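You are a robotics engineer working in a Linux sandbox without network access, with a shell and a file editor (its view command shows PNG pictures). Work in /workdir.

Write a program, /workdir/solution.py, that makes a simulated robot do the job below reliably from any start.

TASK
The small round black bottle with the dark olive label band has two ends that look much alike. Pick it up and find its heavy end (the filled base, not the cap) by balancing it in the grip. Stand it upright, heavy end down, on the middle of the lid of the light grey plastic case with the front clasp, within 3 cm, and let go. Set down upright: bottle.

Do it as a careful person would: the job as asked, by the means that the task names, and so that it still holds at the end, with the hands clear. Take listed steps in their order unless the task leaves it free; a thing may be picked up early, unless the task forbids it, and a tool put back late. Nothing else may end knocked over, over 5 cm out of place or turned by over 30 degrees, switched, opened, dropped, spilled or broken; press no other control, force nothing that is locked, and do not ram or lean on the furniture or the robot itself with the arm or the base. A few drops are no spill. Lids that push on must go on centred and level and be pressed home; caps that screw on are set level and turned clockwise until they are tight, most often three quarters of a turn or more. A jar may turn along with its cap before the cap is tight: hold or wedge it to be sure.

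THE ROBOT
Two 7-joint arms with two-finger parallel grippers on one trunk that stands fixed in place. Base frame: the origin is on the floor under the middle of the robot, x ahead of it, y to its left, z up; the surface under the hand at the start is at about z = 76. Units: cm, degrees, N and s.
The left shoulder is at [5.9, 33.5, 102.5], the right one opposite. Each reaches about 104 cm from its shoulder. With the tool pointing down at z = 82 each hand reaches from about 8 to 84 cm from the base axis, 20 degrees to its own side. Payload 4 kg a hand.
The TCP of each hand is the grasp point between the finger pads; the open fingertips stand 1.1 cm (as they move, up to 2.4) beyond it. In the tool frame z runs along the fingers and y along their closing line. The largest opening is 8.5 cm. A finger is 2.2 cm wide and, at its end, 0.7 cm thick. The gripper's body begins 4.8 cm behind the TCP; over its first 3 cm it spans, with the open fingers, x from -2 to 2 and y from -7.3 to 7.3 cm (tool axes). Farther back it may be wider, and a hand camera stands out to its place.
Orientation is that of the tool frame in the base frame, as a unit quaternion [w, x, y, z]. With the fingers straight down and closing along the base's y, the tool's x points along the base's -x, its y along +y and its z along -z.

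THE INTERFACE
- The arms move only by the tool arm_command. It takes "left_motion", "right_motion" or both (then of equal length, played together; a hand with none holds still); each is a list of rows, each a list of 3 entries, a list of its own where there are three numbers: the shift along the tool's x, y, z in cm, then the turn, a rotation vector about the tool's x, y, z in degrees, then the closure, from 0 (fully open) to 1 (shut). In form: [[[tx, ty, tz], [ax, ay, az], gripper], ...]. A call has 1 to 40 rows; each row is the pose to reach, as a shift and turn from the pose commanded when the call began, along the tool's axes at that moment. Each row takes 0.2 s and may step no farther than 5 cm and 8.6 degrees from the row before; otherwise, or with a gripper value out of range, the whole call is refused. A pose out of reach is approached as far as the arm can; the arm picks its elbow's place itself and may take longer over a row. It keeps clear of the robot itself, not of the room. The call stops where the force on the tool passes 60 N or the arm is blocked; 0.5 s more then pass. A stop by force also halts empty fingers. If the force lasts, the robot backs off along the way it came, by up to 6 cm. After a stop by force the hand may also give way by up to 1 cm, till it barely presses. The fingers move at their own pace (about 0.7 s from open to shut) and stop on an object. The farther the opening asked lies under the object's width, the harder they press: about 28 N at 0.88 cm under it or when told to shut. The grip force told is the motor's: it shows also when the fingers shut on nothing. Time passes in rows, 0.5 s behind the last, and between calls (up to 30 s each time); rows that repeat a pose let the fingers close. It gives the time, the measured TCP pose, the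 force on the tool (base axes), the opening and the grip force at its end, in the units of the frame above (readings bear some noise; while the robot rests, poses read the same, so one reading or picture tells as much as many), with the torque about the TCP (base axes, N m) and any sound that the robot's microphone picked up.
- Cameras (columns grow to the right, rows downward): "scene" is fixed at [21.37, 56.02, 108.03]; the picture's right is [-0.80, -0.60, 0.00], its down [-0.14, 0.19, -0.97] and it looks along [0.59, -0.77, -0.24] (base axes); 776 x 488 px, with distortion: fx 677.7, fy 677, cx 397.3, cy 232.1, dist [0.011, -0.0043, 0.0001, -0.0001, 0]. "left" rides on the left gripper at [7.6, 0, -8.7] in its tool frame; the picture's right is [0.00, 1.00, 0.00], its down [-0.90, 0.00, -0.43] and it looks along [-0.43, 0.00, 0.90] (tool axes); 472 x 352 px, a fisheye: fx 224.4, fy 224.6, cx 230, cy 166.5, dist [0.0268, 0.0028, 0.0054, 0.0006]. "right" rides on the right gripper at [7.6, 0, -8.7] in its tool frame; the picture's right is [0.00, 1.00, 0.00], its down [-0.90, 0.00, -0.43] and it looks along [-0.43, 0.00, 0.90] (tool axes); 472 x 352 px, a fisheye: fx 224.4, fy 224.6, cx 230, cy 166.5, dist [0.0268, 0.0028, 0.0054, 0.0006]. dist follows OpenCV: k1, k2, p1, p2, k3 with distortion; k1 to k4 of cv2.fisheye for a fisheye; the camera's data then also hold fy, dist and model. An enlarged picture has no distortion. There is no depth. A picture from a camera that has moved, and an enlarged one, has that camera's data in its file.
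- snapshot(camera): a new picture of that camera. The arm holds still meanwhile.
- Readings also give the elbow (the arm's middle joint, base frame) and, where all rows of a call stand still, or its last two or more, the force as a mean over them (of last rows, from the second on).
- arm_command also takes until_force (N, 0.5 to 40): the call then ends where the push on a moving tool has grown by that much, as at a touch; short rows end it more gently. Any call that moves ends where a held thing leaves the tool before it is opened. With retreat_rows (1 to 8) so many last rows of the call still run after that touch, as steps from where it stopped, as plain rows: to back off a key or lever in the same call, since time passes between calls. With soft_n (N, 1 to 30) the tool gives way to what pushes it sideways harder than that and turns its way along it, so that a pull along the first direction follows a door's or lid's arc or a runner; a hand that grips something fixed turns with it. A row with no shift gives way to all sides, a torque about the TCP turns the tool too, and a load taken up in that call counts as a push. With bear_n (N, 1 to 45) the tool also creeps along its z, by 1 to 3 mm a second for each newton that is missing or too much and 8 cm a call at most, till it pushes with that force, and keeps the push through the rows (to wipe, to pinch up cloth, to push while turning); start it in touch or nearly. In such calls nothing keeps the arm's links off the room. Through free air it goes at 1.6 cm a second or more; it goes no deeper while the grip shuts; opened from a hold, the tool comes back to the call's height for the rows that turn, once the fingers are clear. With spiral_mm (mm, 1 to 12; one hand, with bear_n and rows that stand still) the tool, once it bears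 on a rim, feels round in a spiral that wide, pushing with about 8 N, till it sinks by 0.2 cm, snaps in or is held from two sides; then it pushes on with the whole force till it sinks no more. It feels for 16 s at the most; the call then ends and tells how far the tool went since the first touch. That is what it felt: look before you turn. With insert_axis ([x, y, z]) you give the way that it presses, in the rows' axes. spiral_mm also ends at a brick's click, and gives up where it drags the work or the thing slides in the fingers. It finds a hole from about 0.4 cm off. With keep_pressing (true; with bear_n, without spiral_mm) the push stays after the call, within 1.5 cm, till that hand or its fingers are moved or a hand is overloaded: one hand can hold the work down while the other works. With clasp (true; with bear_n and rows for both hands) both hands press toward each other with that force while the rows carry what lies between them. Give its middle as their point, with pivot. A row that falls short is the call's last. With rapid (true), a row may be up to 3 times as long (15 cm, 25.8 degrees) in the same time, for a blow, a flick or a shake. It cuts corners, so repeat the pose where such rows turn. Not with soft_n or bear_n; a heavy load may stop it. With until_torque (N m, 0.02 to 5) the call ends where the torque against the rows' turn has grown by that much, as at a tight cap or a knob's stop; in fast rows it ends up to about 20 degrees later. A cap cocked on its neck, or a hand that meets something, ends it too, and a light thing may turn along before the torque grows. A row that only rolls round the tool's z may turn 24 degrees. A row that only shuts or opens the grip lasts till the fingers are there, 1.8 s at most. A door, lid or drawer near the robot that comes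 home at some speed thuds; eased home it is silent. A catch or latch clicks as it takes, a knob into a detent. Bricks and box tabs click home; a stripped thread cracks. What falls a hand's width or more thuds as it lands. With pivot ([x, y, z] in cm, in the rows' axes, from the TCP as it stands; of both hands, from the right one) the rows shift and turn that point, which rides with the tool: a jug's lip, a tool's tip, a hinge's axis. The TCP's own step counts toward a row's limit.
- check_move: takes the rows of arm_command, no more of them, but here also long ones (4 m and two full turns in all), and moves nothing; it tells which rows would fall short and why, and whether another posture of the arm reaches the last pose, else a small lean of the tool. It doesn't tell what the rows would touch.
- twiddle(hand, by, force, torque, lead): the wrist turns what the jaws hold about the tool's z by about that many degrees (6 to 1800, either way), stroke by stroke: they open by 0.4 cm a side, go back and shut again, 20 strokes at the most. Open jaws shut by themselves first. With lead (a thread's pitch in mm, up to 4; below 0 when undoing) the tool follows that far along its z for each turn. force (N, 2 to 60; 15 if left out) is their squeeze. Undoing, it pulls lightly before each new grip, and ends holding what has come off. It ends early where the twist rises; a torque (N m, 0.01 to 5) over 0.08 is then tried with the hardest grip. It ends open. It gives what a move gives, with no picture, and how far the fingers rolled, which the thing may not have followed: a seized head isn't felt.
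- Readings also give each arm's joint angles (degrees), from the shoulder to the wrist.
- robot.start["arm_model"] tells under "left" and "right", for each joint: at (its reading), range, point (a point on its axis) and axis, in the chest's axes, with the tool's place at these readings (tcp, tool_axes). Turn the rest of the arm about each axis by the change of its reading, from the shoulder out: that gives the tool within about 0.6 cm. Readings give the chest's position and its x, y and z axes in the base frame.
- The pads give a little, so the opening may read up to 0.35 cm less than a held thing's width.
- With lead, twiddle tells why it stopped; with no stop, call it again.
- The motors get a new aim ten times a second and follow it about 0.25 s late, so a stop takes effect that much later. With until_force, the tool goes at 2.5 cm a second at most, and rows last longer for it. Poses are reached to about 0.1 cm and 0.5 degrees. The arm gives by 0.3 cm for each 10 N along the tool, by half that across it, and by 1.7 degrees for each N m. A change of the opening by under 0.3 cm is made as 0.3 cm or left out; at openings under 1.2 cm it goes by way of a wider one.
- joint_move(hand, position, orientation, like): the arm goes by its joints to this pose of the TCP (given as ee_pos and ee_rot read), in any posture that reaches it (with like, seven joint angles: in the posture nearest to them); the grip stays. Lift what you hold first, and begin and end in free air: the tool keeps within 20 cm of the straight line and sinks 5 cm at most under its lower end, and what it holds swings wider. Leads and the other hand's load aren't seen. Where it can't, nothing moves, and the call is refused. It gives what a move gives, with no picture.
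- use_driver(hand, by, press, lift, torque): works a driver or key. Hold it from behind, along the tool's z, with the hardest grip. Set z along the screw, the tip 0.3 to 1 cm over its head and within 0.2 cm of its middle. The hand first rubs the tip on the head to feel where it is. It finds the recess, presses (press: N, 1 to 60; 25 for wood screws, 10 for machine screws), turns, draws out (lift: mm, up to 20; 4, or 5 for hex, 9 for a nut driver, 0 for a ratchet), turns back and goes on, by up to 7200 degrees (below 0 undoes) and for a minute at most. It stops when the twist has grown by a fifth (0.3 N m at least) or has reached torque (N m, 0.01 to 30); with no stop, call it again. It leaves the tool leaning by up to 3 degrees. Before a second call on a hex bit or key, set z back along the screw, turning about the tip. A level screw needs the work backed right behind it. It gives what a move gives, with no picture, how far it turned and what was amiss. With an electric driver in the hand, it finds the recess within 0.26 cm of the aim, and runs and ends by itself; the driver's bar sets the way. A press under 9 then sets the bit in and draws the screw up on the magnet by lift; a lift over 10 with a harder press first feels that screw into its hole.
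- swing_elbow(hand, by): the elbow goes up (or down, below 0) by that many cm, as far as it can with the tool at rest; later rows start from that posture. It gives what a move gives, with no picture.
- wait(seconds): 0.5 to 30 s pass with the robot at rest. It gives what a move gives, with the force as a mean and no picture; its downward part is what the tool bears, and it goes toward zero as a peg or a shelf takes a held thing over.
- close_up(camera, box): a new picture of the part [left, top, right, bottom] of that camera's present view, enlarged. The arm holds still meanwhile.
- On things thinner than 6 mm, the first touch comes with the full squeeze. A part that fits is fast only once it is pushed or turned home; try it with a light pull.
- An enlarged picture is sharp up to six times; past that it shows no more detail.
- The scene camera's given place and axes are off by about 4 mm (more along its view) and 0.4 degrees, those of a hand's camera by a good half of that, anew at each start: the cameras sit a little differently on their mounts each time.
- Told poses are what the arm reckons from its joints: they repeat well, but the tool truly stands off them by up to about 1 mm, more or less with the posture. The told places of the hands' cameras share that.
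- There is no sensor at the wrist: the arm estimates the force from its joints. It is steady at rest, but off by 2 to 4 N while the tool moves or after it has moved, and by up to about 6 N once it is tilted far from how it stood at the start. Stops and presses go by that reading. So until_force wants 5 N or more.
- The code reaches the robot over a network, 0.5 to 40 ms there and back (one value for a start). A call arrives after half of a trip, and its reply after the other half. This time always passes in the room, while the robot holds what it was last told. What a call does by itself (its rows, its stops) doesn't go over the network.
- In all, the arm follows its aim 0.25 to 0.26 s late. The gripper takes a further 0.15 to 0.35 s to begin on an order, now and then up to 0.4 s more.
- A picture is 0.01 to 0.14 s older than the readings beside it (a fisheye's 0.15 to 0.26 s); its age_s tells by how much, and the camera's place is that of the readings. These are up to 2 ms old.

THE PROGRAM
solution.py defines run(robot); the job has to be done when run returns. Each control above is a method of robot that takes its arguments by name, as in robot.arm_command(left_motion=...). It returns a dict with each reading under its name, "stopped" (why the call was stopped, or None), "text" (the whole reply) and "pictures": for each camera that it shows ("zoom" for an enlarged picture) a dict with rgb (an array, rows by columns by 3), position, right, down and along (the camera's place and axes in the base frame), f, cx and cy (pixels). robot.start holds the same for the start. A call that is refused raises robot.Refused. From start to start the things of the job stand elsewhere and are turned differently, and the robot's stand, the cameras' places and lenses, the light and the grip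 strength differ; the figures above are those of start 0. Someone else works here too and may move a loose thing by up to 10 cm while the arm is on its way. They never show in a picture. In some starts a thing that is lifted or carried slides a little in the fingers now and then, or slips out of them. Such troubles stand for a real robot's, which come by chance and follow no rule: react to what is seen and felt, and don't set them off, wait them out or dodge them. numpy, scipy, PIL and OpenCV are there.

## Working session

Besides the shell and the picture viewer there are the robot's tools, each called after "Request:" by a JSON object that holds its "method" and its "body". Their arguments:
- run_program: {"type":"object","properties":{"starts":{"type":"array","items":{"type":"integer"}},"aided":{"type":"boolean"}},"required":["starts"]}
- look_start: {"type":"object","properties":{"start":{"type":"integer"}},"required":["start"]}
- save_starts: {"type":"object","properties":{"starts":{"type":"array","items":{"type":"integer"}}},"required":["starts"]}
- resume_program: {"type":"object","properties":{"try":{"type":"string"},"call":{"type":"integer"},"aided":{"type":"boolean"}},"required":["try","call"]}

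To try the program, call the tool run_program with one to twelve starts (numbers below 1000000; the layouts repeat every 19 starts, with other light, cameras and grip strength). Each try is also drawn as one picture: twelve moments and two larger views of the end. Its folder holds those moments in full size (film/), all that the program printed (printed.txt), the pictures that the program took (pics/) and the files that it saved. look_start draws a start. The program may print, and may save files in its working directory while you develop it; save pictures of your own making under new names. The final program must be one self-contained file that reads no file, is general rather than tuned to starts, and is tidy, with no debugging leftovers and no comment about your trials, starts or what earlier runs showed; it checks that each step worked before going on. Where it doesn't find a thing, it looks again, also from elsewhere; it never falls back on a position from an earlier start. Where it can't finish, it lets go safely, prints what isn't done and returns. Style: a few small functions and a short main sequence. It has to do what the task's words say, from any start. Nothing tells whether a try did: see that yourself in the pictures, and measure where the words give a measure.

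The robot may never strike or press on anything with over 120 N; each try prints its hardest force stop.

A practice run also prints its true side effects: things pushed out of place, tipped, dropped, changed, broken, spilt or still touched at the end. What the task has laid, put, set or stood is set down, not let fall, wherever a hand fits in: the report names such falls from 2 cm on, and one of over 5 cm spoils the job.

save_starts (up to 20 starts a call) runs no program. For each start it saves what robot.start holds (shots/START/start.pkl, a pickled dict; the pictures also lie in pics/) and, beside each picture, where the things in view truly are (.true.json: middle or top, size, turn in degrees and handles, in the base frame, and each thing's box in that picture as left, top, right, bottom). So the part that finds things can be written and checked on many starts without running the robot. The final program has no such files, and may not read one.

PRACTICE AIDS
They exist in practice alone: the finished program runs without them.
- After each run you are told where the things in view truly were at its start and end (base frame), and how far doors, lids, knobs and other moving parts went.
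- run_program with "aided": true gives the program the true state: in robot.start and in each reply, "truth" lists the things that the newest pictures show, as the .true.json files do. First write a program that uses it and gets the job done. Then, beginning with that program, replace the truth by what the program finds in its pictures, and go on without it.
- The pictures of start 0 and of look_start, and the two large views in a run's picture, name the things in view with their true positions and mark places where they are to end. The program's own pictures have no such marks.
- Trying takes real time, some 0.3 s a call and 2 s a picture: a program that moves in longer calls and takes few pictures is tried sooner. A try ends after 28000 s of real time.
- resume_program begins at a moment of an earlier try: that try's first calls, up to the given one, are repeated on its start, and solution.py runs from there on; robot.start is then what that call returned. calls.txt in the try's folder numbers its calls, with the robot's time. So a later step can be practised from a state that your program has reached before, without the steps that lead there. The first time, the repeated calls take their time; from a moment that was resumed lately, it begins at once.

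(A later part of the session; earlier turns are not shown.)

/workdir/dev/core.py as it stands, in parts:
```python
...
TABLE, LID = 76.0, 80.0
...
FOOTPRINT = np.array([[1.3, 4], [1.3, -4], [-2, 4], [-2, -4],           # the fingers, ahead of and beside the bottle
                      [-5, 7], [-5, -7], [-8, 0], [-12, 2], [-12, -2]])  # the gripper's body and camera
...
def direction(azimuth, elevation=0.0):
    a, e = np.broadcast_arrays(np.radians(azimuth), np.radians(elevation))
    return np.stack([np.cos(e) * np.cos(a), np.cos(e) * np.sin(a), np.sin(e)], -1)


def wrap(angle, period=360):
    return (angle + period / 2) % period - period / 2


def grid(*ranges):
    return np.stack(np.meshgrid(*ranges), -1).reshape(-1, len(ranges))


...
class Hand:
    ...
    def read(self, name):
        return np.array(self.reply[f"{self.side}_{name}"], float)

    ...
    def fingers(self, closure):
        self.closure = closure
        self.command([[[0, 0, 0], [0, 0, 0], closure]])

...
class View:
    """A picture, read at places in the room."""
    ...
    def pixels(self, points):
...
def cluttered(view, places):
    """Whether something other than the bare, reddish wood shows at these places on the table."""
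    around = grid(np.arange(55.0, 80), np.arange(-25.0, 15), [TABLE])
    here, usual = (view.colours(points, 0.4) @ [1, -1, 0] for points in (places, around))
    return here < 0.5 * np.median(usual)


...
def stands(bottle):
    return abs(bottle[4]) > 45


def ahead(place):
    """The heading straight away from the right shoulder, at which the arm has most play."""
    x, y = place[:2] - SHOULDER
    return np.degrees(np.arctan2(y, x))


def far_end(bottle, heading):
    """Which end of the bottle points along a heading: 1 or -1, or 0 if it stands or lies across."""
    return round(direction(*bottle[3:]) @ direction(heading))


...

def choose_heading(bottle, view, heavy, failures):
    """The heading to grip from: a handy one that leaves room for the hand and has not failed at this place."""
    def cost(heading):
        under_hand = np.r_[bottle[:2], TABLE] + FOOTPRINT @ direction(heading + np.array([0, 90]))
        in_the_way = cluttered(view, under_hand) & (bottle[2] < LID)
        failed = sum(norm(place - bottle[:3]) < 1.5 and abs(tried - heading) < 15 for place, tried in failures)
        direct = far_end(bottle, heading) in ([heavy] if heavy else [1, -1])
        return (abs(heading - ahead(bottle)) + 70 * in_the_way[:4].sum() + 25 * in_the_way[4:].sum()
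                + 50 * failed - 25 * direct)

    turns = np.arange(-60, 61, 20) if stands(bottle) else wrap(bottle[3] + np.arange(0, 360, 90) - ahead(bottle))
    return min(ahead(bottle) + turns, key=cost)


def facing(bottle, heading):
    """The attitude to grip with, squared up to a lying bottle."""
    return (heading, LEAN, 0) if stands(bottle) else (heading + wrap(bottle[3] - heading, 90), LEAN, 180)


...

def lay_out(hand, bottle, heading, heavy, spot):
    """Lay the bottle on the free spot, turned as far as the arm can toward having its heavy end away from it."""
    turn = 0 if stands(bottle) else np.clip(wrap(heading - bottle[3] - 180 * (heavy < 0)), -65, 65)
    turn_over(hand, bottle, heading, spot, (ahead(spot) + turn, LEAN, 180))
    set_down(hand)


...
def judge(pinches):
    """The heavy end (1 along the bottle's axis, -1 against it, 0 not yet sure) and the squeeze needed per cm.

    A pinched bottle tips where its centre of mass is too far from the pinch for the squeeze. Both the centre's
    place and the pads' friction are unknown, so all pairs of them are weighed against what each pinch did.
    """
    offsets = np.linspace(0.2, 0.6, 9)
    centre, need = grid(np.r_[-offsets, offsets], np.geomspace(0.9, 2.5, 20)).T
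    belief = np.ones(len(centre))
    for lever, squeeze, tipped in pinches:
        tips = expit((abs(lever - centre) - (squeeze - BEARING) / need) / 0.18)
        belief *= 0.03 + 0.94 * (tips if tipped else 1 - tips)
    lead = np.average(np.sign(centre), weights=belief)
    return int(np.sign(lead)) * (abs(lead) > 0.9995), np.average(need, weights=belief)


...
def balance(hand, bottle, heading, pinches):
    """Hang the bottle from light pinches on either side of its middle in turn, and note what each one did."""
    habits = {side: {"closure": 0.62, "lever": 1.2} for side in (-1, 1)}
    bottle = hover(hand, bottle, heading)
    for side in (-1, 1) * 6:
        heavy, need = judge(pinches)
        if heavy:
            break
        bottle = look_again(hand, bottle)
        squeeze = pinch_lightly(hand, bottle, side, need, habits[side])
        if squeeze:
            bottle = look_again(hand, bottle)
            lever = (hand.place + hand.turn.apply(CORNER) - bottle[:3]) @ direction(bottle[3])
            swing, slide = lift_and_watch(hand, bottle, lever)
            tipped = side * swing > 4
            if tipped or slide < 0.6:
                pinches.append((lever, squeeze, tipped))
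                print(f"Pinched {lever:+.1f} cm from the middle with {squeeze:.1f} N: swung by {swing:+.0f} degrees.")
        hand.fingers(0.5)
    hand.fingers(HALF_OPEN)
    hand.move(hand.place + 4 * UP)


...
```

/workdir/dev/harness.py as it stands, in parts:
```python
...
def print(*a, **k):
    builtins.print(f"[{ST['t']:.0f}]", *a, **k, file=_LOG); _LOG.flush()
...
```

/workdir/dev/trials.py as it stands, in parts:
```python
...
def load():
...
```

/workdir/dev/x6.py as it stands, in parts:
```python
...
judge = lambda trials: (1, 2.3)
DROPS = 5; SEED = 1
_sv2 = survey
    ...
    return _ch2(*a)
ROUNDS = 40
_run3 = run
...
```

Request:
{"method": "run_program", "body": {"starts": [50,51,54,60], "aided": true}}

```text
start 50: the program ran to its end; ended at 474 s after 525 calls; force stops 0; side effects: none; picture: runs/035_start50/film.png
truly, at the start (base frame, cm): flux bottle middle [68.1, -6.6, 77.6], turned -93.0 degrees; socket set case middle [72.2, 14.3, 78.0], turned -101.0 degrees; flux bottle cap middle [66.5, -6.5, 77.7], turned -93.0 degrees; desk display middle [77.0, -7.0, 81.0], turned -91.0 degrees
truly, at the end (base frame, cm): flux bottle middle [72.3, 13.8, 82.0], turned 176.0 degrees; socket set case middle [72.2, 14.3, 78.0], turned -101.0 degrees; flux bottle cap middle [72.3, 13.8, 83.6], turned 176.0 degrees; desk display middle [77.0, -7.0, 81.0], turned -91.0 degrees; extension cord middle [87.0, -15.3, 76.4]
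truly, parts that move: wire stripper handle turns from 0 (shut) to 18 (open) degrees: 0 at the start, 0 to 0 on the way, 0 at the end; spinner wheel turns from 0 (shut) to 360 (open) degrees: -0 at the start, -0 to -0 on the way, -0 at the end; white dimmer knob turns from 0 (shut) to 300 (open) degrees: 0 at the start, 0 to 0 on the way, 0 at the end; clamp strap slides from 2 (shut) to 0 (open) mm: 0.1 at the start, 0.1 to 0.1 on the way, 0.1 at the end; near clamp screw turns from 720 (shut) to 0 (open) degrees: 0 at the start, 0 to 0 on the way, 0 at the end; far clamp screw turns from 720 (shut) to 0 (open) degrees: 0 at the start, 0 to 0 on the way, 0 at the end

start 51: the program ran to its end; ended at 578 s after 647 calls; force stops 0; side effects: none; picture: runs/035_start51/film.png
truly, at the start (base frame, cm): flux bottle middle [73.1, -6.6, 77.6], turned -93.0 degrees; socket set case middle [76.8, 13.5, 78.0], turned -14.0 degrees; flux bottle cap middle [71.5, -6.5, 77.7], turned -93.0 degrees; desk display middle [82.0, -7.0, 81.0], turned -91.0 degrees; extension cord middle [92.0, -15.3, 76.4]
truly, at the end (base frame, cm): flux bottle middle [76.8, 12.8, 82.0], turned 136.0 degrees; socket set case middle [76.8, 13.5, 78.0], turned -14.0 degrees; flux bottle cap middle [76.8, 12.8, 83.6], turned 136.0 degrees; desk display middle [82.0, -7.0, 81.0], turned -91.0 degrees
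truly, parts that move: near clamp screw turns from 720 (shut) to 0 (open) degrees: 0 at the start, 0 to 0 on the way, 0 at the end; wire stripper handle turns from 0 (shut) to 18 (open) degrees: 0 at the start, 0 to 0 on the way, 0 at the end; clamp strap slides from 2 (shut) to 0 (open) mm: 0.1 at the start, 0.1 to 0.1 on the way, 0.1 at the end; white dimmer knob turns from 0 (shut) to 300 (open) degrees: 0 at the start, 0 to 0 on the way, 0 at the end; first plate screw turns from 1080 (shut) to 0 (open) degrees: 1080 at the start, 1080 to 1080 on the way, 1080 at the end; far clamp screw turns from 720 (shut) to 0 (open) degrees: 0 at the start, 0 to 0 on the way, 0 at the end

start 54: the program ran to its end; ended at 485 s after 553 calls; force stops 0; side effects: none; picture: runs/035_start54/film.png
truly, at the start (base frame, cm): flux bottle middle [63.1, -16.6, 77.6], turned -93.0 degrees; socket set case middle [68.6, 4.4, 78.0], turned -81.0 degrees; flux bottle cap middle [61.5, -16.5, 77.7], turned -93.0 degrees; loyalty card middle [82.4, 21.4, 76.0], turned -101.0 degrees; desk display middle [72.0, -17.0, 81.0], turned -91.0 degrees; mounting screw middle [84.3, 4.7, 76.3], turned 6.0 degrees; screw bag middle [84.5, 3.9, 76.5], its own corners [[79.8, 2.5, 76.5], [85.9, -0.8, 76.4], [89.0, 5.1, 76.5], [83.1, 8.3, 76.6]], 100% lying open; white dimmer knob middle [89.2, 12.6, 81.4], turned to 0.0 degrees (shut 0.0, open 300.0); mounting screw middle [84.7, 3.7, 76.3], turned 13.0 degrees; white dimmer middle [89.2, 12.6, 79.3], turned -82.0 degrees; plastic vial middle [86.3, 30.8, 76.4], turned -86.0 degrees; mounting screw middle [85.2, 2.8, 76.2], turned 18.0 degrees; black patch cable middle [78.3, 44.1, 76.3]; white metal box middle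 [89.3, 11.8, 78.0], turned -82.0 degrees; first plate screw middle [89.8, 8.4, 80.6], turned to 1080.0 degrees (shut 1080.0, open 0.0); narrow screw tin lid middle [91.7, 26.6, 83.4], turned -90.0 degrees
truly, at the end (base frame, cm): flux bottle middle [68.2, 4.0, 82.0], turned 133.0 degrees; socket set case middle [68.6, 4.4, 78.0], turned -81.0 degrees; flux bottle cap middle [68.2, 4.0, 83.6], turned 133.0 degrees; desk display middle [72.0, -17.0, 81.0], turned -91.0 degrees; black patch cable middle [78.3, 44.1, 76.3]; screw bag middle [84.5, 3.9, 76.5], its own corners [[79.8, 2.5, 76.5], [85.9, -0.8, 76.4], [89.0, 5.1, 76.5], [83.1, 8.3, 76.6]], 100% lying open; mounting screw middle [84.3, 4.7, 76.3], turned 6.0 degrees; mounting screw middle [84.7, 3.7, 76.3], turned 13.0 degrees; mounting screw middle [85.2, 2.8, 76.2], turned 18.0 degrees; extension cord middle [86.0, -11.7, 76.6]; extension cord middle [82.0, -25.3, 76.4]; near clamp screw middle [89.0, 5.8, 78.7], turned to 0.0 degrees (shut 720.0, open 0.0); long screwdriver middle [92.4, -2.0, 77.1], turned 67.0 degrees
truly, parts that move: white dimmer knob turns from 0 (shut) to 300 (open) degrees: 0 at the start, 0 to 0 on the way, 0 at the end; first plate screw turns from 1080 (shut) to 0 (open) degrees: 1080 at the start, 1080 to 1080 on the way, 1080 at the end; near clamp screw turns from 720 (shut) to 0 (open) degrees: 0 at the start, 0 to 0 on the way, 0 at the end; wire stripper handle turns from 0 (shut) to 18 (open) degrees: 0 at the start, 0 to 0 on the way, 0 at the end; clamp strap slides from 2 (shut) to 0 (open) mm: 0.1 at the start, 0.1 to 0.1 on the way, 0.1 at the end; far clamp screw turns from 720 (shut) to 0 (open) degrees: 0 at the start, 0 to 0 on the way, 0 at the end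; second plate screw turns from 1080 (shut) to 0 (open) degrees: 1080 at the start, 1080 to 1080 on the way, 1080 at the end

start 60: the program ran to its end; ended at 1928 s after 2203 calls; force stops 0; side effects: none; picture: runs/035_start60/film.png
truly, at the start (base frame, cm): flux bottle middle [63.1, -6.6, 77.6], turned -93.0 degrees; socket set case middle [67.4, 14.6, 78.0], turned -63.0 degrees; flux bottle cap middle [61.5, -6.5, 77.7], turned -93.0 degrees; desk display middle [72.0, -7.0, 81.0], turned -91.0 degrees; loyalty card middle [82.4, 31.4, 76.0], turned -101.0 degrees
truly, at the end (base frame, cm): flux bottle middle [59.4, -8.2, 77.6], turned -43.0 degrees; socket set case middle [67.4, 14.6, 78.0], turned -63.0 degrees; flux bottle cap middle [58.4, -9.5, 77.7], turned -43.0 degrees; desk display middle [72.0, -7.0, 81.0], turned -91.0 degrees; extension cord middle [82.0, -15.3, 76.4]; extension cord middle [86.0, -1.7, 76.6]; long screwdriver middle [92.4, 8.0, 77.1], turned 67.0 degrees; screw bag middle [84.5, 13.9, 76.5], its own corners [[79.8, 12.5, 76.5], [85.9, 9.2, 76.4], [89.0, 15.1, 76.5], [83.1, 18.3, 76.6]], 100% lying open; mounting screw middle [85.2, 12.8, 76.2], turned 18.0 degrees; mounting screw middle [84.7, 13.7, 76.3], turned 13.0 degrees; mounting screw middle [84.3, 14.7, 76.3], turned 6.0 degrees; extension cord socket middle [89.2, -24.4, 77.2], turned 20.0 degrees; wire stripper middle [94.6, 4.9, 76.5], turned 68.0 degrees; near clamp screw middle [89.0, 15.8, 78.7], turned to 0.0 degrees (shut 720.0, open 0.0); wire stripper handle middle [95.6, 2.1, 76.5], turned to 0.0 degrees (shut 0.0, open 18.0); clamp strap middle [90.2, 15.9, 78.5], slid to 0.01 (shut 0.2, open 0.0)
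truly, parts that move: near clamp screw turns from 720 (shut) to 0 (open) degrees: 0 at the start, 0 to 0 on the way, 0 at the end; wire stripper handle turns from 0 (shut) to 18 (open) degrees: 0 at the start, 0 to 0 on the way, 0 at the end; clamp strap slides from 2 (shut) to 0 (open) mm: 0.1 at the start, 0.1 to 0.1 on the way, 0.1 at the end; white dimmer knob turns from 0 (shut) to 300 (open) degrees: 0 at the start, 0 to 0 on the way, 0 at the end; far clamp screw turns from 720 (shut) to 0 (open) degrees: 0 at the start, 0 to 0 on the way, 0 at the end; first plate screw turns from 1080 (shut) to 0 (open) degrees: 1080 at the start, 1080 to 1080 on the way, 1080 at the end
```

```bash
cd /workdir; cp dev/final_v1.py solution.py; for d in runs/035_*; do echo "== $d"; grep -E "REAL|Starting|Done|Not done|SURVEY|check|REFUSED|Trace|stopped|>> (lay|sta|bal)|Pinched|LIFT" $d/log.txt | grep -v -E "changed by as much|Starting over: a move" | sed -E 's/SURVEY \[([0-9.]+) .* ([0-9]+) truth/S \1 \2/; s/.*Pinched .* with ([0-9.]+) N.*/@\1N/; s/.*LIFT lever ([-0-9.]+) swing ([-0-9.]+) .*true ([-0-9]+).*/@[\1 \2(\3)]/; s/.*>> /@/' | cut -c1-110 | tr -s ' ' | awk '{ if ($0 ~ /^@/) printf " %s", substr($0,2); else printf "\n%s", $0 }'; echo; done
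```

```text
== runs/035_start50

[23] S 0.41 5 [67.9 -6.58 77.64 -3. -1. ] err 0.23 1 lay_out
[61] S 0.48 5 [ 64.45 -8.09 77.64 -41. -1. ] err 0.20 1 lay_out
[104] S 0.5 5 [ 64.31 -7.85 77.64 -131. -1. ] err 0.22 2 stand_on_lid
[129] stopped: d): the held thing left the tool; the commanded [63.57, -8.49, 80.63]
[145] S 0.52 5 [ 66.7 -5.8 78.2 -10. 90. ] err 0.21 0
[145] REAL from here lay_out
[189] S 0.56 5 [ 64.5 -8.54 77.7 -156. 0. ] err 0.25 1 balance [-1.03 -21.0(-21)] 2.6N [0.79 1.5(0)] 2.2N [-0.60 -28.5(-25)] 2.2N [0.72 -1.5(0)] 2.2N [-0.79 1.5(0)] [0.75 -1.5(0)] 1.7N [-0.65 -12.0(1)] 1.5N
[321] S 0.55 5 [ 64.48 -8.89 77.7 -151. 0. ] err 0.20 1 lay_out
[372] S 0.44 10 [ 64.5 -8.2 77.69 -90. -1. ] err 0.22 1 lay_out
[420] S 0.45 5 [64.5 -8.21 77.69 -1. -1. ] err 0.16 1 stand_on_lid
[470] S 0.61 5 [ 72.3 13.8 82.2 -94. -90. ] err 0.34 0
[470] Done: the bottle stands on its heavy end in the middle of the lid.
== runs/035_start51

[24] S 0.36 5 [72.9 -6.58 77.64 -3. -1. ] err 0.22 1 lay_out
[63] S 0.4 5 [ 69.19 -7.96 77.64 -43. -1. ] err 0.24 1 lay_out
[107] S 0.47 5 [ 69.14 -7.84 77.64 -133. -1. ] err 0.17 1 stand_on_lid
[166] S 0.47 5 [76.8 12.9 82.2 20. 90. ] err 0.17 0
[166] REAL from here lay_out
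[213] S 0.5 5 [ 69.35 -7.78 77.64 -157. -1. ] err 0.18 2 balance [-1.21 -9.0(-16)] 2.7N [0.91 1.5(0)] 2.8N [-0.91 -4.5(-5)] 2.3N [1.11 1.5(0)] 2.9N [-0.80 -3.0(-7)] 2.0N [1.24 1.5(0)] 3.0N [-0.61 -15.0(-23)] 2.0N [0.97 1.5(0)] 2.5N [-0.74 -10.5(-17)] 1.8N [1.20 1.5(0)] 2.9N
[424] S 0.51 5 [ 69.11 -6.9 77.64 -155. -1. ] err 0.15 1 lay_out
[468] S 0.4 5 [ 69.17 -8. 77.64 -93. -1. ] err 0.21 1 lay_out
[515] S 0.37 5 [69.2 -7.88 77.64 -3. -1. ] err 0.18 1 stand_on_lid
[574] S 0.48 5 [ 76.8 12.8 82.2 -134. -90. ] err 0.20 0
[574] Done: the bottle stands on its heavy end in the middle of the lid.
== runs/035_start54

[23] S 0.48 5 [ 62.9 -16.58 77.64 -3. -1. ] err 0.24 2 lay_out
[59] S 0.48 5 [ 59.2 -17.75 77.64 -48. -1. ] err 0.23 1 lay_out
[100] S 0.34 5 [ 59.15 -17.75 77.64 -138. -1. ] err 0.31 3 stand_on_lid
[150] S 0.5 5 [68.2 3.9 82.2 18. 90. ] err 0.42 0
[150] REAL from here lay_out
[195] S 0.48 5 [ 59.08 -17.83 77.64 -163. -1. ] err 0.22 1 balance [-1.82 -3.0(0)] 4.1N [1.89 0.0(0)] 3.9N [-1.80 -19.5(-18)] 3.5N [1.80 0.0(0)] 3.9N [-1.83 -19.5(-17)] 3.7N [1.83 0.0(0)] 3.9N [-1.83 -19.5(-18)] 3.6N [1.83 0.0(0)] 3.6N [-1.86 -19.5(-17)] 3.9N
[340] S 0.5 5 [ 59.17 -18.45 77.7 -166. 0. ] err 0.21 0 lay_out
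[383] S 0.49 5 [ 59.21 -17.74 77.64 -99. -1. ] err 0.20 1 lay_out
[429] S 0.48 5 [ 59.25 -17.77 77.64 -7. -1. ] err 0.20 2 stand_on_lid
[480] S 0.48 5 [ 68.2 4. 82.2 -137. -90. ] err 0.39 0
[480] Done: the bottle stands on its heavy end in the middle of the lid.
== runs/035_start60

[23] S 0.45 5 [62.9 -6.58 77.64 -3. -1. ] err 0.09 1 lay_out
[60] S 0.53 5 [ 59.27 -8.48 77.64 -39. -1. ] err 0.06 1 lay_out
[90] S 0.51 5 [ 58.74 -7.86 77.64 -43. -1. ] err 0.08 1 lay_out
[126] S 0.53 5 [ 59.27 -8.38 77.64 -39. -1. ] err 0.05 1 lay_out
[157] S 0.53 5 [ 59.16 -8.24 77.64 -40. -1. ] err 0.11 1 lay_out
[193] S 0.53 5 [ 59.37 -8.38 77.64 -39. -1. ] err 0.14 1 lay_out
[244] S 0.46 10 [ 59.12 -8.32 77.64 -129. -1. ] err 0.21 1 stand_on_lid
[294] S 0.49 5 [67.4 14.1 82.2 24. 90. ] err 0.24 0
[294] REAL from here lay_out
[341] S 0.55 5 [ 59.66 -8.1 77.64 -155. -1. ] err 0.16 1 balance [-1.21 4.5(0)] 2.7N [1.54 0.0(0)] 2.8N [1.81 4.5(5)] 3.0N [-1.82 -10.5(-17)] 2.9N [1.46 4.5(0)] 3.2N [-1.05 -18.0(-16)] 2.6N [1.08 -1.5(0)] 2.9N [-1.06 0.0(-3)] 2.7N [1.01 3.0(0)] 2.8N [-1.02 -12.0(-20)] 2.4N [1.05 1.5(0)] 2.9N
[667] S 0.54 5 [ 59.69 -7.92 77.64 -158. -1. ] err 0.10 1 balance [-1.13 0.0(-1)] 2.8N [1.36 1.5(0)] 2.7N [-0.60 -13.5(-24)] 1.8N [1.53 7.5(8)] 2.9N [-0.71 -9.0(-16)] 2.2N [1.15 1.5(0)] 2.6N [-1.06 0.0(0)] 2.3N [1.35 1.5(0)] 2.9N [-1.22 3.0(-3)] 2.7N [1.32 1.5(0)] 2.6N [-1.39 -9.0(-17)] 2.9N
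[1030] S 0.54 5 [ 60.08 -8.05 77.64 -161. -1. ] err 0.09 2 balance [-1.19 -4.5(-8)] 2.3N [1.47 6.0(0)] 3.0N [-1.03 -21.0(-21)] 2.4N [1.24 1.5(1)] 3.0N [-1.40 -9.0(-17)] 3.0N
[1173] S 0.56 5 [ 60.23 -7.48 77.7 -163. 0. ] err 0.12 1 lay_out
[1212] S 0.51 5 [ 59.24 -8.31 77.64 140. -1. ] err 0.10 1 lay_out
[1248] S 0.51 5 [ 59.24 -8.36 77.64 140. -1. ] err 0.11 1 lay_out
[1280] S 0.52 5 [ 59.58 -8.47 77.64 141. -1. ] err 0.14 1 lay_out
[1324] S 0.51 5 [59.28 -8.23 77.64 51. -1. ] err 0.14 1 stand_on_lid
[1348] stopped: ): the held thing left the tool; the commanded [58.38, -9.02, 80.68]
[1362] S 0.51 5 [ 65.91 -7.88 77.7 119. 0. ] err 0.19 1 lay_out
[1407] S 0.53 5 [59.21 -8.31 77.64 47. -1. ] err 0.15 3 lay_out
[1447] S 0.53 5 [59.21 -8.41 77.64 47. -1. ] err 0.15 3 lay_out
[1488] S 0.52 5 [59.36 -8.36 77.64 47. -1. ] err 0.13 2 lay_out
[1528] S 0.52 5 [59.41 -8.36 77.64 47. -1. ] err 0.14 2 lay_out
[1568] S 0.51 5 [59.31 -8.46 77.64 47. -1. ] err 0.13 3 lay_out
[1609] S 0.52 5 [59.36 -8.26 77.64 47. -1. ] err 0.10 3 lay_out
[1650] S 0.52 5 [59.31 -8.46 77.64 47. -1. ] err 0.11 3 lay_out
[1692] S 0.53 5 [59.36 -8.36 77.64 47. -1. ] err 0.11 3 lay_out
[1732] S 0.52 5 [59.31 -8.36 77.64 47. -1. ] err 0.13 3 lay_out
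[1773] S 0.52 5 [59.31 -8.46 77.64 47. -1. ] err 0.09 2 lay_out
[1813] S 0.53 5 [59.31 -8.46 77.64 47. -1. ] err 0.11 3 lay_out
[1854] S 0.52 5 [59.31 -8.41 77.64 47. -1. ] err 0.13 3 lay_out
[1893] S 0.53 5 [59.26 -8.36 77.64 47. -1. ] err 0.15 3 lay_out
[1928] Not done: the bottle is not seen to stand upright in the middle of the lid.
```

```bash
cd /workdir; grep HEADING runs/035_start60/log.txt | cut -c1-70 | tr -s ' ' | sed -n '1,7p;12,20p'; cat > dev/t19.py <<'E'
import pickle,sys; sys.path.insert(0,'dev')
from core import *
from PIL import Image, ImageDraw
D=[d for d in pickle.load(open('runs/035_start60/data.pkl','rb')) if d['tag']=='survey']
d=D[-2]; v=View(d['pic'],d['eye']-np.array(d['pic']['position'])); b=d['tpose']; print(b)
im=Image.fromarray(d['pic']['rgb']).resize((472*2,352*2)); dr=ImageDraw.Draw(im)
G=grid(np.arange(40.,80),np.arange(-30.,20),[TABLE]); c=cluttered(v,G)
for p,k in zip(v.pixels(G)*2,c):
    if k: dr.ellipse([p[0]-1,p[1]-1,p[0]+1,p[1]+1],fill='cyan')
for h,col in((47,'red'),(-43,'yellow')):
    P=np.r_[b[:2],TABLE]+FOOTPRINT@direction(h+np.array([0,90])); print(h,cluttered(v,P).astype(int))
    for p in v.pixels(P)*2: dr.ellipse([p[0]-4,p[1]-4,p[0]+4,p[1]+4],outline=col,width=2)
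im.save('dev/clut.png')
E
python dev/t19.py
```

```text
[23] HEADING -4 bottle [ 62.88 -6.66 77.67 356.06 0. ] heavy -1
[60] HEADING -39 bottle [ 59.27 -8.53 77.67 320.55 0. ] heavy -1
[90] HEADING -44 bottle [ 58.72 -7.93 77.67 316.41 0. ] heavy -1
[126] HEADING -40 bottle [ 59.27 -8.42 77.67 320.34 0. ] heavy -1
[157] HEADING -41 bottle [ 59.14 -8.34 77.67 319.43 0. ] heavy -1
[193] HEADING 51 bottle [ 59.32 -8.5 77.67 320.77 0. ] heavy -1
[244] HEADING 50 bottle [ 59.21 -8.5 77.67 230.15 0. ] heavy -1
[1173] HEADING 16 bottle [ 60.26 -7.59 77.67 196.12 0. ] heavy 1
[1212] HEADING -40 bottle [ 59.22 -8.41 77.67 139.95 0. ] heavy 1
[1248] HEADING -40 bottle [ 59.29 -8.46 77.67 139.67 0. ] heavy 1
[1280] HEADING 51 bottle [ 59.6 -8.61 77.67 140.52 0. ] heavy 1
[1324] HEADING 50 bottle [59.26 -8.37 77.67 50.12 0. ] heavy 1
[1362] HEADING 30 bottle [ 65.91 -8.06 77.67 120.41 0. ] heavy 1
[1407] HEADING -40 bottle [59.2 -8.46 77.67 50.14 0. ] heavy 1
[1447] HEADING -40 bottle [59.19 -8.56 77.67 49.72 0. ] heavy 1
[1488] HEADING -41 bottle [59.37 -8.49 77.67 49.08 0. ] heavy 1
[59.30913669 -8.41125461 77.63952856 47.         -1.        ]
47 [0 0 0 0 0 0 1 1 0]
-43 [0 0 0 0 0 0 0 0 0]
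```

View /workdir/dev/clut.png

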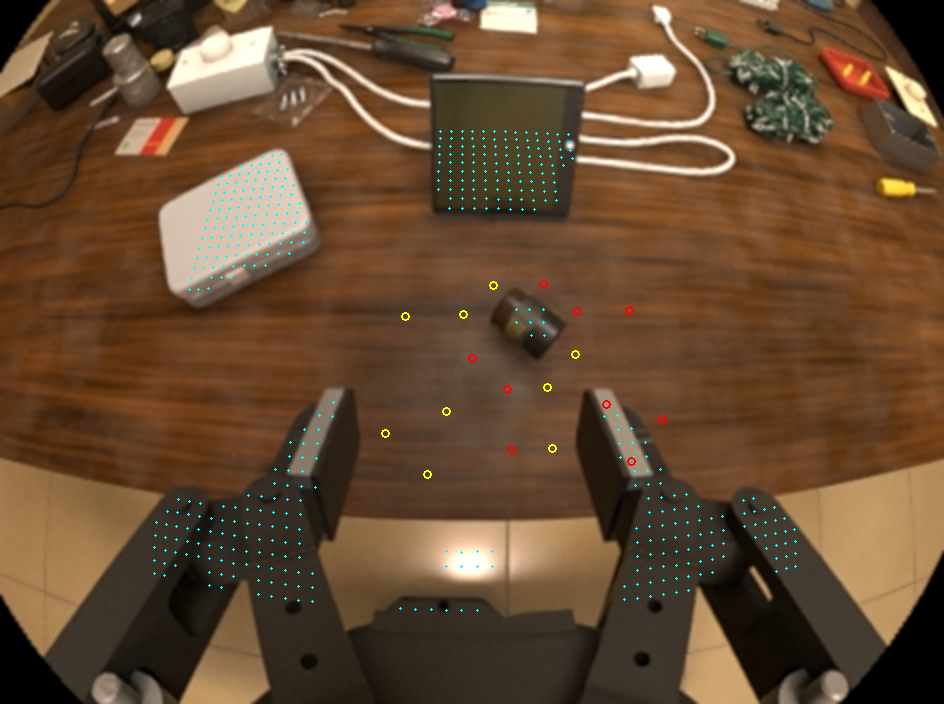

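```bash
cd /workdir; cat > dev/tr8.py <<'E'
import sys; sys.path.insert(0,'dev')
from trials import *
from core import grid
R={d:a for d,a in load().items() if d>='runs/020'}
cs=np.linspace(.2,.6,9); C,N=grid(np.r_[-cs,cs],np.geomspace(.9,2.5,20)).T
A=np.vstack(list(R.values())); w=np.sign(A[:,0])*A[:,2]
for sd in(-1,1): print(sd,np.histogram(w[A[:,0]*sd>0],[-30,-3.9,-1,1,3.5,5,7,9.5,13,40])[0])
for lo,hi in((4,4),(3.5,5),(3.5,7),(5,5),(7,7),(2.5,7)):
    out=[]
    for d,a in R.items():
        b=np.ones(len(C)); o=[]
        for l,s,sw in a:
            x=np.sign(l)*sw; x=4.5 if x==4 else x
            if not lo<x<hi:
                t=expit((abs(l-C)-(s-.9)/N)/.18); b=b*(.03+.94*(t if x>lo else 1-t))
            o.append(np.log(b[C>0].sum()/b[C<0].sum()))
        out.append((min(o),o[-1]/len(o),len(o)))
    out=np.array(out); print(lo,hi,'worst',np.sort(out[:,0])[:4].round(1),'drift',np.sort(out[:,1])[:4].round(2),np.average(out[:,1],weights=out[:,2]).round(2))
E
python dev/tr8.py
```

```text
-1 [ 1  1  6 23  6 12 21 29 93]
1 [ 5 70 37 41 11  3  4  1  4]
4 4 worst [-5.5 -3.6 -1.8 -1.3] drift [0.29 0.35 0.4  0.51] 0.76
3.5 5 worst [-3.6 -3.5 -1.2 -1.1] drift [0.34 0.41 0.51 0.54] 0.78
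3.5 7 worst [-3.6 -3.5 -1.2 -1. ] drift [0.34 0.41 0.41 0.42] 0.75
5 5 worst [-3.6 -3.5 -1.3 -1.2] drift [0.43 0.46 0.51 0.53] 0.79
7 7 worst [-3.6 -3.5 -1.3 -1.2] drift [0.28 0.32 0.37 0.45] 0.73
2.5 7 worst [-3.6 -3.5 -1.2 -1. ] drift [0.2  0.26 0.3  0.4 ] 0.71
```

```bash
cd /workdir/dev; python - <<'E'
s=open('core.py').read()
def rep(a,b,n=1):
    global s
    assert s.count(a)==n,(a,s.count(a))
    s=s.replace(a,b)
rep('side * swing > 4','side * swing > 5')
rep('abs(lead) > 0.9995','abs(lead) > 0.9998')
rep('''    """Whether something other than the bare, reddish wood shows at these places on the table."""''',
    '''    """Whether something other than the bare, reddish wood shows at these places, if they lie beyond the fingers."""''')
rep('''    return here < 0.5 * np.median(usual)''','''    return (here < 0.5 * np.median(usual)) & (places[:, 0] > view.eye[0] + 7)''')
rep('''def choose_heading(bottle, view, heavy, failures):
    """The heading to grip from: a handy one that leaves room for the hand and has not failed at this place."""''',
'''def choose_heading(bottle, view, heavy, spent):
    """The heading to grip from: a handy one that leaves room for the hand and is not yet spent at this place."""''')
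rep('''        failed = sum(norm(place - bottle[:3]) < 1.5 and abs(tried - heading) < 15 for place, tried in failures)
''','''        repeats = sum(norm(place - bottle[:3]) < 1.5 and abs(used - heading) < 15 for place, used in spent)
''')
rep('50 * failed','50 * repeats')
rep('''            else:
                lay_out(hand, bottle, heading, heavy, spot)
''','''            else:
                lay_out(hand, bottle, heading, heavy, spot)
                spent.append((bottle[:3], heading))
''')
rep('failures','spent',3)
open('core.py','w').write(s)
E
awk 'length>118{print FILENAME": "FNR": "length}' core.py
cat > x12.py <<'E'
# first stand the bottle cap-down, then go on with the right answer given
_sv2 = survey
def judge(p): return (1 if ST.get("real") else -1, 1.5)
def survey(hand):
    bottle, case, view = _sv2(hand)
    if bottle[4] > 45 and not ST.get("real"): ST["real"] = 1; print("REAL from here")
    return bottle, case, view
E
cat core.py harness.py x12.py > ../solution.py
```

```text
(no output)
```

Request:
{"method": "run_program", "body": {"starts": [60,45,63], "aided": true}}

```text
start 60: the program ran to its end; ended at 818 s after 878 calls; force stops 0; side effects: none; picture: runs/036_start60/film.png
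truly, at the start (base frame, cm): flux bottle middle [63.1, -6.6, 77.6], turned -93.0 degrees; socket set case middle [67.4, 14.6, 78.0], turned -63.0 degrees; flux bottle cap middle [61.5, -6.5, 77.7], turned -93.0 degrees; desk display middle [72.0, -7.0, 81.0], turned -91.0 degrees; loyalty card middle [82.4, 31.4, 76.0], turned -101.0 degrees
truly, at the end (base frame, cm): flux bottle middle [67.4, 14.3, 82.0], turned 162.0 degrees; socket set case middle [67.4, 14.6, 78.0], turned -63.0 degrees; flux bottle cap middle [67.4, 14.3, 83.6], turned 162.0 degrees; desk display middle [72.0, -7.0, 81.0], turned -91.0 degrees; extension cord middle [82.0, -15.3, 76.4]; extension cord middle [86.0, -1.7, 76.6]; black patch cable middle [78.3, 54.1, 76.3]; loyalty card middle [82.4, 31.4, 76.0], turned -101.0 degrees; screw bag middle [84.5, 13.9, 76.5], its own corners [[79.8, 12.5, 76.5], [85.9, 9.2, 76.4], [89.0, 15.1, 76.5], [83.1, 18.3, 76.6]], 100% lying open; mounting screw middle [84.7, 13.7, 76.3], turned 13.0 degrees; mounting screw middle [84.3, 14.7, 76.3], turned 6.0 degrees; mounting screw middle [85.2, 12.8, 76.2], turned 18.0 degrees
truly, parts that move: near clamp screw turns from 720 (shut) to 0 (open) degrees: 0 at the start, 0 to 0 on the way, 0 at the end; wire stripper handle turns from 0 (shut) to 18 (open) degrees: 0 at the start, 0 to 0 on the way, 0 at the end; clamp strap slides from 2 (shut) to 0 (open) mm: 0.1 at the start, 0.1 to 0.1 on the way, 0.1 at the end; white dimmer knob turns from 0 (shut) to 300 (open) degrees: 0 at the start, 0 to 0 on the way, 0 at the end; far clamp screw turns from 720 (shut) to 0 (open) degrees: 0 at the start, 0 to 0 on the way, 0 at the end; first plate screw turns from 1080 (shut) to 0 (open) degrees: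 1080 at the start, 1080 to 1080 on the way, 1080 at the end

start 45: the program ran to its end; ended at 387 s after 444 calls; force stops 0; side effects: none; picture: runs/036_start45/film.png
truly, at the start (base frame, cm): flux bottle middle [63.1, -11.6, 77.6], turned -93.0 degrees; socket set case middle [66.0, 11.0, 78.0], turned 103.0 degrees; flux bottle cap middle [61.5, -11.5, 77.7], turned -93.0 degrees; desk display middle [72.0, -12.0, 81.0], turned -91.0 degrees; loyalty card middle [82.4, 26.4, 76.0], turned -101.0 degrees; white dimmer knob middle [89.2, 17.6, 81.4], turned to 0.0 degrees (shut 0.0, open 300.0)
truly, at the end (base frame, cm): flux bottle middle [66.2, 10.5, 82.0], turned 51.0 degrees; socket set case middle [66.0, 11.0, 78.0], turned 103.0 degrees; flux bottle cap middle [66.2, 10.5, 83.6], turned 51.0 degrees; desk display middle [72.1, -12.0, 81.0], turned -91.0 degrees; black patch cable middle [78.3, 49.1, 76.3]; extension cord middle [82.0, -20.3, 76.4]; extension cord middle [86.0, -6.7, 76.6]; screw bag middle [84.5, 8.9, 76.5], its own corners [[79.8, 7.5, 76.5], [85.9, 4.2, 76.4], [89.0, 10.1, 76.5], [83.1, 13.3, 76.6]], 100% lying open; mounting screw middle [84.3, 9.7, 76.3], turned 6.0 degrees; mounting screw middle [84.7, 8.7, 76.3], turned 13.0 degrees; loyalty card middle [82.4, 26.4, 76.0], turned -101.0 degrees; long screwdriver middle [92.4, 3.0, 77.1], turned 67.0 degrees
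truly, parts that move: white dimmer knob turns from 0 (shut) to 300 (open) degrees: 0 at the start, 0 to 0 on the way, 0 at the end; near clamp screw turns from 720 (shut) to 0 (open) degrees: 0 at the start, 0 to 0 on the way, 0 at the end; wire stripper handle turns from 0 (shut) to 18 (open) degrees: 0 at the start, 0 to 0 on the way, 0 at the end; clamp strap slides from 2 (shut) to 0 (open) mm: 0.1 at the start, 0.1 to 0.1 on the way, 0.1 at the end; spinner wheel turns from 0 (shut) to 360 (open) degrees: -0 at the start, -0 to -0 on the way, -0 at the end; far clamp screw turns from 720 (shut) to 0 (open) degrees: 0 at the start, 0 to 0 on the way, 0 at the end; first plate screw turns from 1080 (shut) to 0 (open) degrees: 1080 at the start, 1080 to 1080 on the way, 1080 at the end; second plate screw turns from 1080 (shut) to 0 (open) degrees: 1080 at the start, 1080 to 1080 on the way, 1080 at the end

start 63: the program ran to its end; ended at 505 s after 521 calls; force stops 0; side effects: none; picture: runs/036_start63/film.png
truly, at the start (base frame, cm): flux bottle middle [68.1, -16.6, 77.6], turned -93.0 degrees; socket set case middle [68.1, 4.6, 78.0], turned 128.0 degrees; flux bottle cap middle [66.5, -16.5, 77.7], turned -93.0 degrees; desk display middle [77.0, -17.0, 81.0], turned -91.0 degrees
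truly, at the end (base frame, cm): flux bottle middle [68.4, 4.3, 82.0], turned -98.0 degrees; socket set case middle [68.1, 4.6, 78.0], turned 128.0 degrees; flux bottle cap middle [68.4, 4.3, 83.6], turned -98.0 degrees; desk display middle [77.0, -17.0, 81.0], turned -91.0 degrees; black patch cable middle [83.3, 44.1, 76.3]
truly, parts that move: wire stripper handle turns from 0 (shut) to 18 (open) degrees: 0 at the start, 0 to 0 on the way, 0 at the end; spinner wheel turns from 0 (shut) to 360 (open) degrees: -0 at the start, -0 to -0 on the way, -0 at the end; clamp strap slides from 2 (shut) to 0 (open) mm: 0.1 at the start, 0.1 to 0.1 on the way, 0.1 at the end; near clamp screw turns from 720 (shut) to 0 (open) degrees: 0 at the start, 0 to 0 on the way, 0 at the end; white dimmer knob turns from 0 (shut) to 300 (open) degrees: 0 at the start, 0 to 0 on the way, 0 at the end; far clamp screw turns from 720 (shut) to 0 (open) degrees: 0 at the start, 0 to 0 on the way, 0 at the end; second plate screw turns from 1080 (shut) to 0 (open) degrees: 1080 at the start, 1080 to 1080 on the way, 1080 at the end
```

```bash
cd /workdir; cp dev/core.py solution.py; cat > dev/br.sh <<'E'
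for d in "$@"; do echo "== $d"; grep -E "REAL|DROP|Starting|Done|Not done|SURVEY|HEADING|check|REFUSED|Trace|stopped|>> (lay|sta|bal)" $d/log.txt | grep -v -E "changed by as much|Starting over: a move" | sed -E 's/SURVEY \[([0-9.]+) .* ([0-9]+) truth/S \1 \2/; s/.*HEADING (-?[0-9]+).*/@H\1/; s/.*>> (...).*/@\1/; s/.*held thing left.*/@SLIP/; s/.*not in the fingers.*/@SLIP/; s/ err 0\.[0-4]. [0-4]$//' | cut -c1-110 | tr -s ' ' | awk '{ if ($0 ~ /^@/) printf " %s", substr($0,2); else printf "\n%s", $0 }'; echo; done
E
bash dev/br.sh runs/036_*
```

```text
== runs/036_start45

[23] S 0.46 5 [ 62.9 -11.58 77.64 -3. -1. ] H-4 lay
[56] S 0.52 5 [ 59.28 -12.67 77.7 -44. 0. ] H46 lay
[104] S 0.47 10 [ 59.24 -12.74 77.69 -133. -1. ] H46 sta SLIP
[143] S 0.48 10 [ 59.93 -12.57 77.7 -135. 0. ] H-46 lay
[189] S 0.47 10 [ 59.24 -13.04 77.69 -133. -1. ] H46 sta
[238] S 0.48 5 [65.9 10.4 82.2 -9. 90. ]
[238] REAL from here H36 lay SLIP
[284] S 0.46 10 [ 67.6 -11.3 77.7 -90. 0. ] H2 lay
[333] S 0.48 5 [ 59.4 -13.02 77.64 -7. -1. ] H-3 sta
[383] S 0.43 5 [ 66.2 10.5 82.2 141. -90. ]
[383] Done: the bottle stands on its heavy end in the middle of the lid.
== runs/036_start60

[23] S 0.45 5 [62.9 -6.58 77.64 -3. -1. ] H-3 lay
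[60] S 0.53 5 [ 59.37 -8.33 77.64 -39. -1. ] H50 lay
[111] S 0.46 10 [ 59.22 -8.22 77.64 -129. -1. ] H50 sta SLIP
[153] S 0.37 10 [ 62.82 -8.9 77.7 -93. 0. ] H-4 lay
[202] S 0.46 10 [ 59.34 -8.48 77.64 -127. -1. ] err 0.13 5 H-42 lay
[250] S 0.45 10 [ 59.44 -8.38 77.64 -127. -1. ] H49 sta SLIP
[287] S 0.46 5 [ 62.87 -8.64 77.7 -78. 0. ] H11 lay
[337] S 0.45 10 [ 59.35 -8.39 77.64 -126. -1. ] H-40 lay
[385] S 0.47 10 [ 59.35 -8.44 77.64 -126. -1. ] err 0.17 5 H139 lay
[435] S 0.56 5 [ 59.2 -8.48 77.64 -177. -1. ] H0 sta
[486] S 0.49 5 [ 67.4 14.1 82.2 -38. 90. ]
[486] REAL from here H38 lay
[534] S 0.55 5 [ 59.93 -8.04 77.64 -151. -1. ] err 0.09 5 H24 lay
[578] S 0.47 5 [ 59.29 -8.3 77.64 -86. -1. ] H1 lay
[625] S 0.49 5 [59.3 -8.36 77.64 4. -1. ] H0 sta SLIP
[670] S 0.61 5 [ 62.01 -0.7 77.7 -124. 0. ] H55 lay
[713] S 0.52 5 [ 59.24 -8.31 77.64 140. -1. ] H139 sta SLIP
[763] S 0.51 10 [ 60.58 -11. 77.69 67. -1. ] H66 sta
[814] S 0.5 5 [ 67.4 14.3 82.2 -108. -90. ]
[814] Done: the bottle stands on its heavy end in the middle of the lid.
== runs/036_start63

[22] S 0.43 5 [ 67.9 -16.58 77.64 -3. -1. ] H-5 lay
[60] S 0.42 5 [ 64.19 -17.55 77.64 -49. -1. ] H41 lay
[102] S 0.53 5 [ 64.1 -17.54 77.64 -139. -1. ] H41 sta SLIP
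[148] S 0.56 5 [ 65.87 -6.82 77.7 -107. 0. ] H72 sta
[202] S 0.49 5 [ 67.9 4.2 82.2 166. 90. ]
[202] REAL from here H31 lay
[241] S 0.58 5 [ 65.09 -16.82 77.7 -158. 0. ] H22 lay
[279] S 0.54 5 [ 64.21 -17.25 77.7 131. 0. ] H-48 lay
[310] S 0.52 5 [ 64.02 -17.48 77.7 129. 0. ] H129 sta SLIP
[358] S 0.51 5 [ 71.1 -19. 77.7 90. 0. ] H1 lay
[402] S 0.46 5 [ 64.18 -17.54 77.64 37. -1. ] H40 sta SLIP
[446] S 0.51 5 [ 65.1 -17.1 78.2 -43. -90. ] H-5 sta
[500] S 0.46 5 [ 68.4 4.3 82.2 -8. -90. ]
[500] Done: the bottle stands on its heavy end in the middle of the lid.
```

```bash
cd /workdir/dev; python - <<'E'
s=open('core.py').read()
def rep(a,b,n=1):
    global s
    assert s.count(a)==n,(a,s.count(a))
    s=s.replace(a,b)
a=s.index('def choose_heading'); b=s.index('def facing')
s=s[:a]+'''def same_pose(bottle, other):
    return norm(bottle[:3] - other[:3]) < 1.5 and direction(*bottle[3:]) @ direction(*other[3:]) > 0.9


def choose_heading(bottle, view, heavy, spent):
    """The heading to grip from: a handy one that leaves room for the hand and is not yet spent on this pose."""
    def cost(heading):
        swerve = abs(heading - ahead(bottle))
        under_hand = np.r_[bottle[:2], TABLE] + FOOTPRINT @ direction(heading + np.array([0, 90]))
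        in_the_way = cluttered(view, under_hand) & (bottle[2] < LID)
        repeats = sum(same_pose(bottle, pose) and abs(used - heading) < 15 for pose, used in spent)
        direct = far_end(bottle, heading) in ([heavy] if heavy else [1, -1])
        return (swerve + 3 * max(swerve - 90, 0) + 70 * in_the_way[:4].sum() + 25 * in_the_way[4:].sum()
                + 50 * repeats - 25 * direct)

    turns = np.arange(-60, 61, 20) if stands(bottle) else wrap(bottle[3] + np.arange(0, 360, 90) - ahead(bottle))
    return min(ahead(bottle) + turns, key=cost)


'''+s[b:]
rep('spent.append((bottle[:3], heading))','spent.append((bottle, heading))',2)
open('core.py','w').write(s)
E
sed -e 's/^judge = .*/judge = lambda p: (1, 1.5)/; s/^DROPS = 5; SEED = 1/DROPS = 5; SEED = 7/; s/^ROUNDS = 40/ROUNDS = 45/' x6.py > x6b.py
cat core.py harness.py x6b.py > ../solution.py
```

```text
(no output)
```

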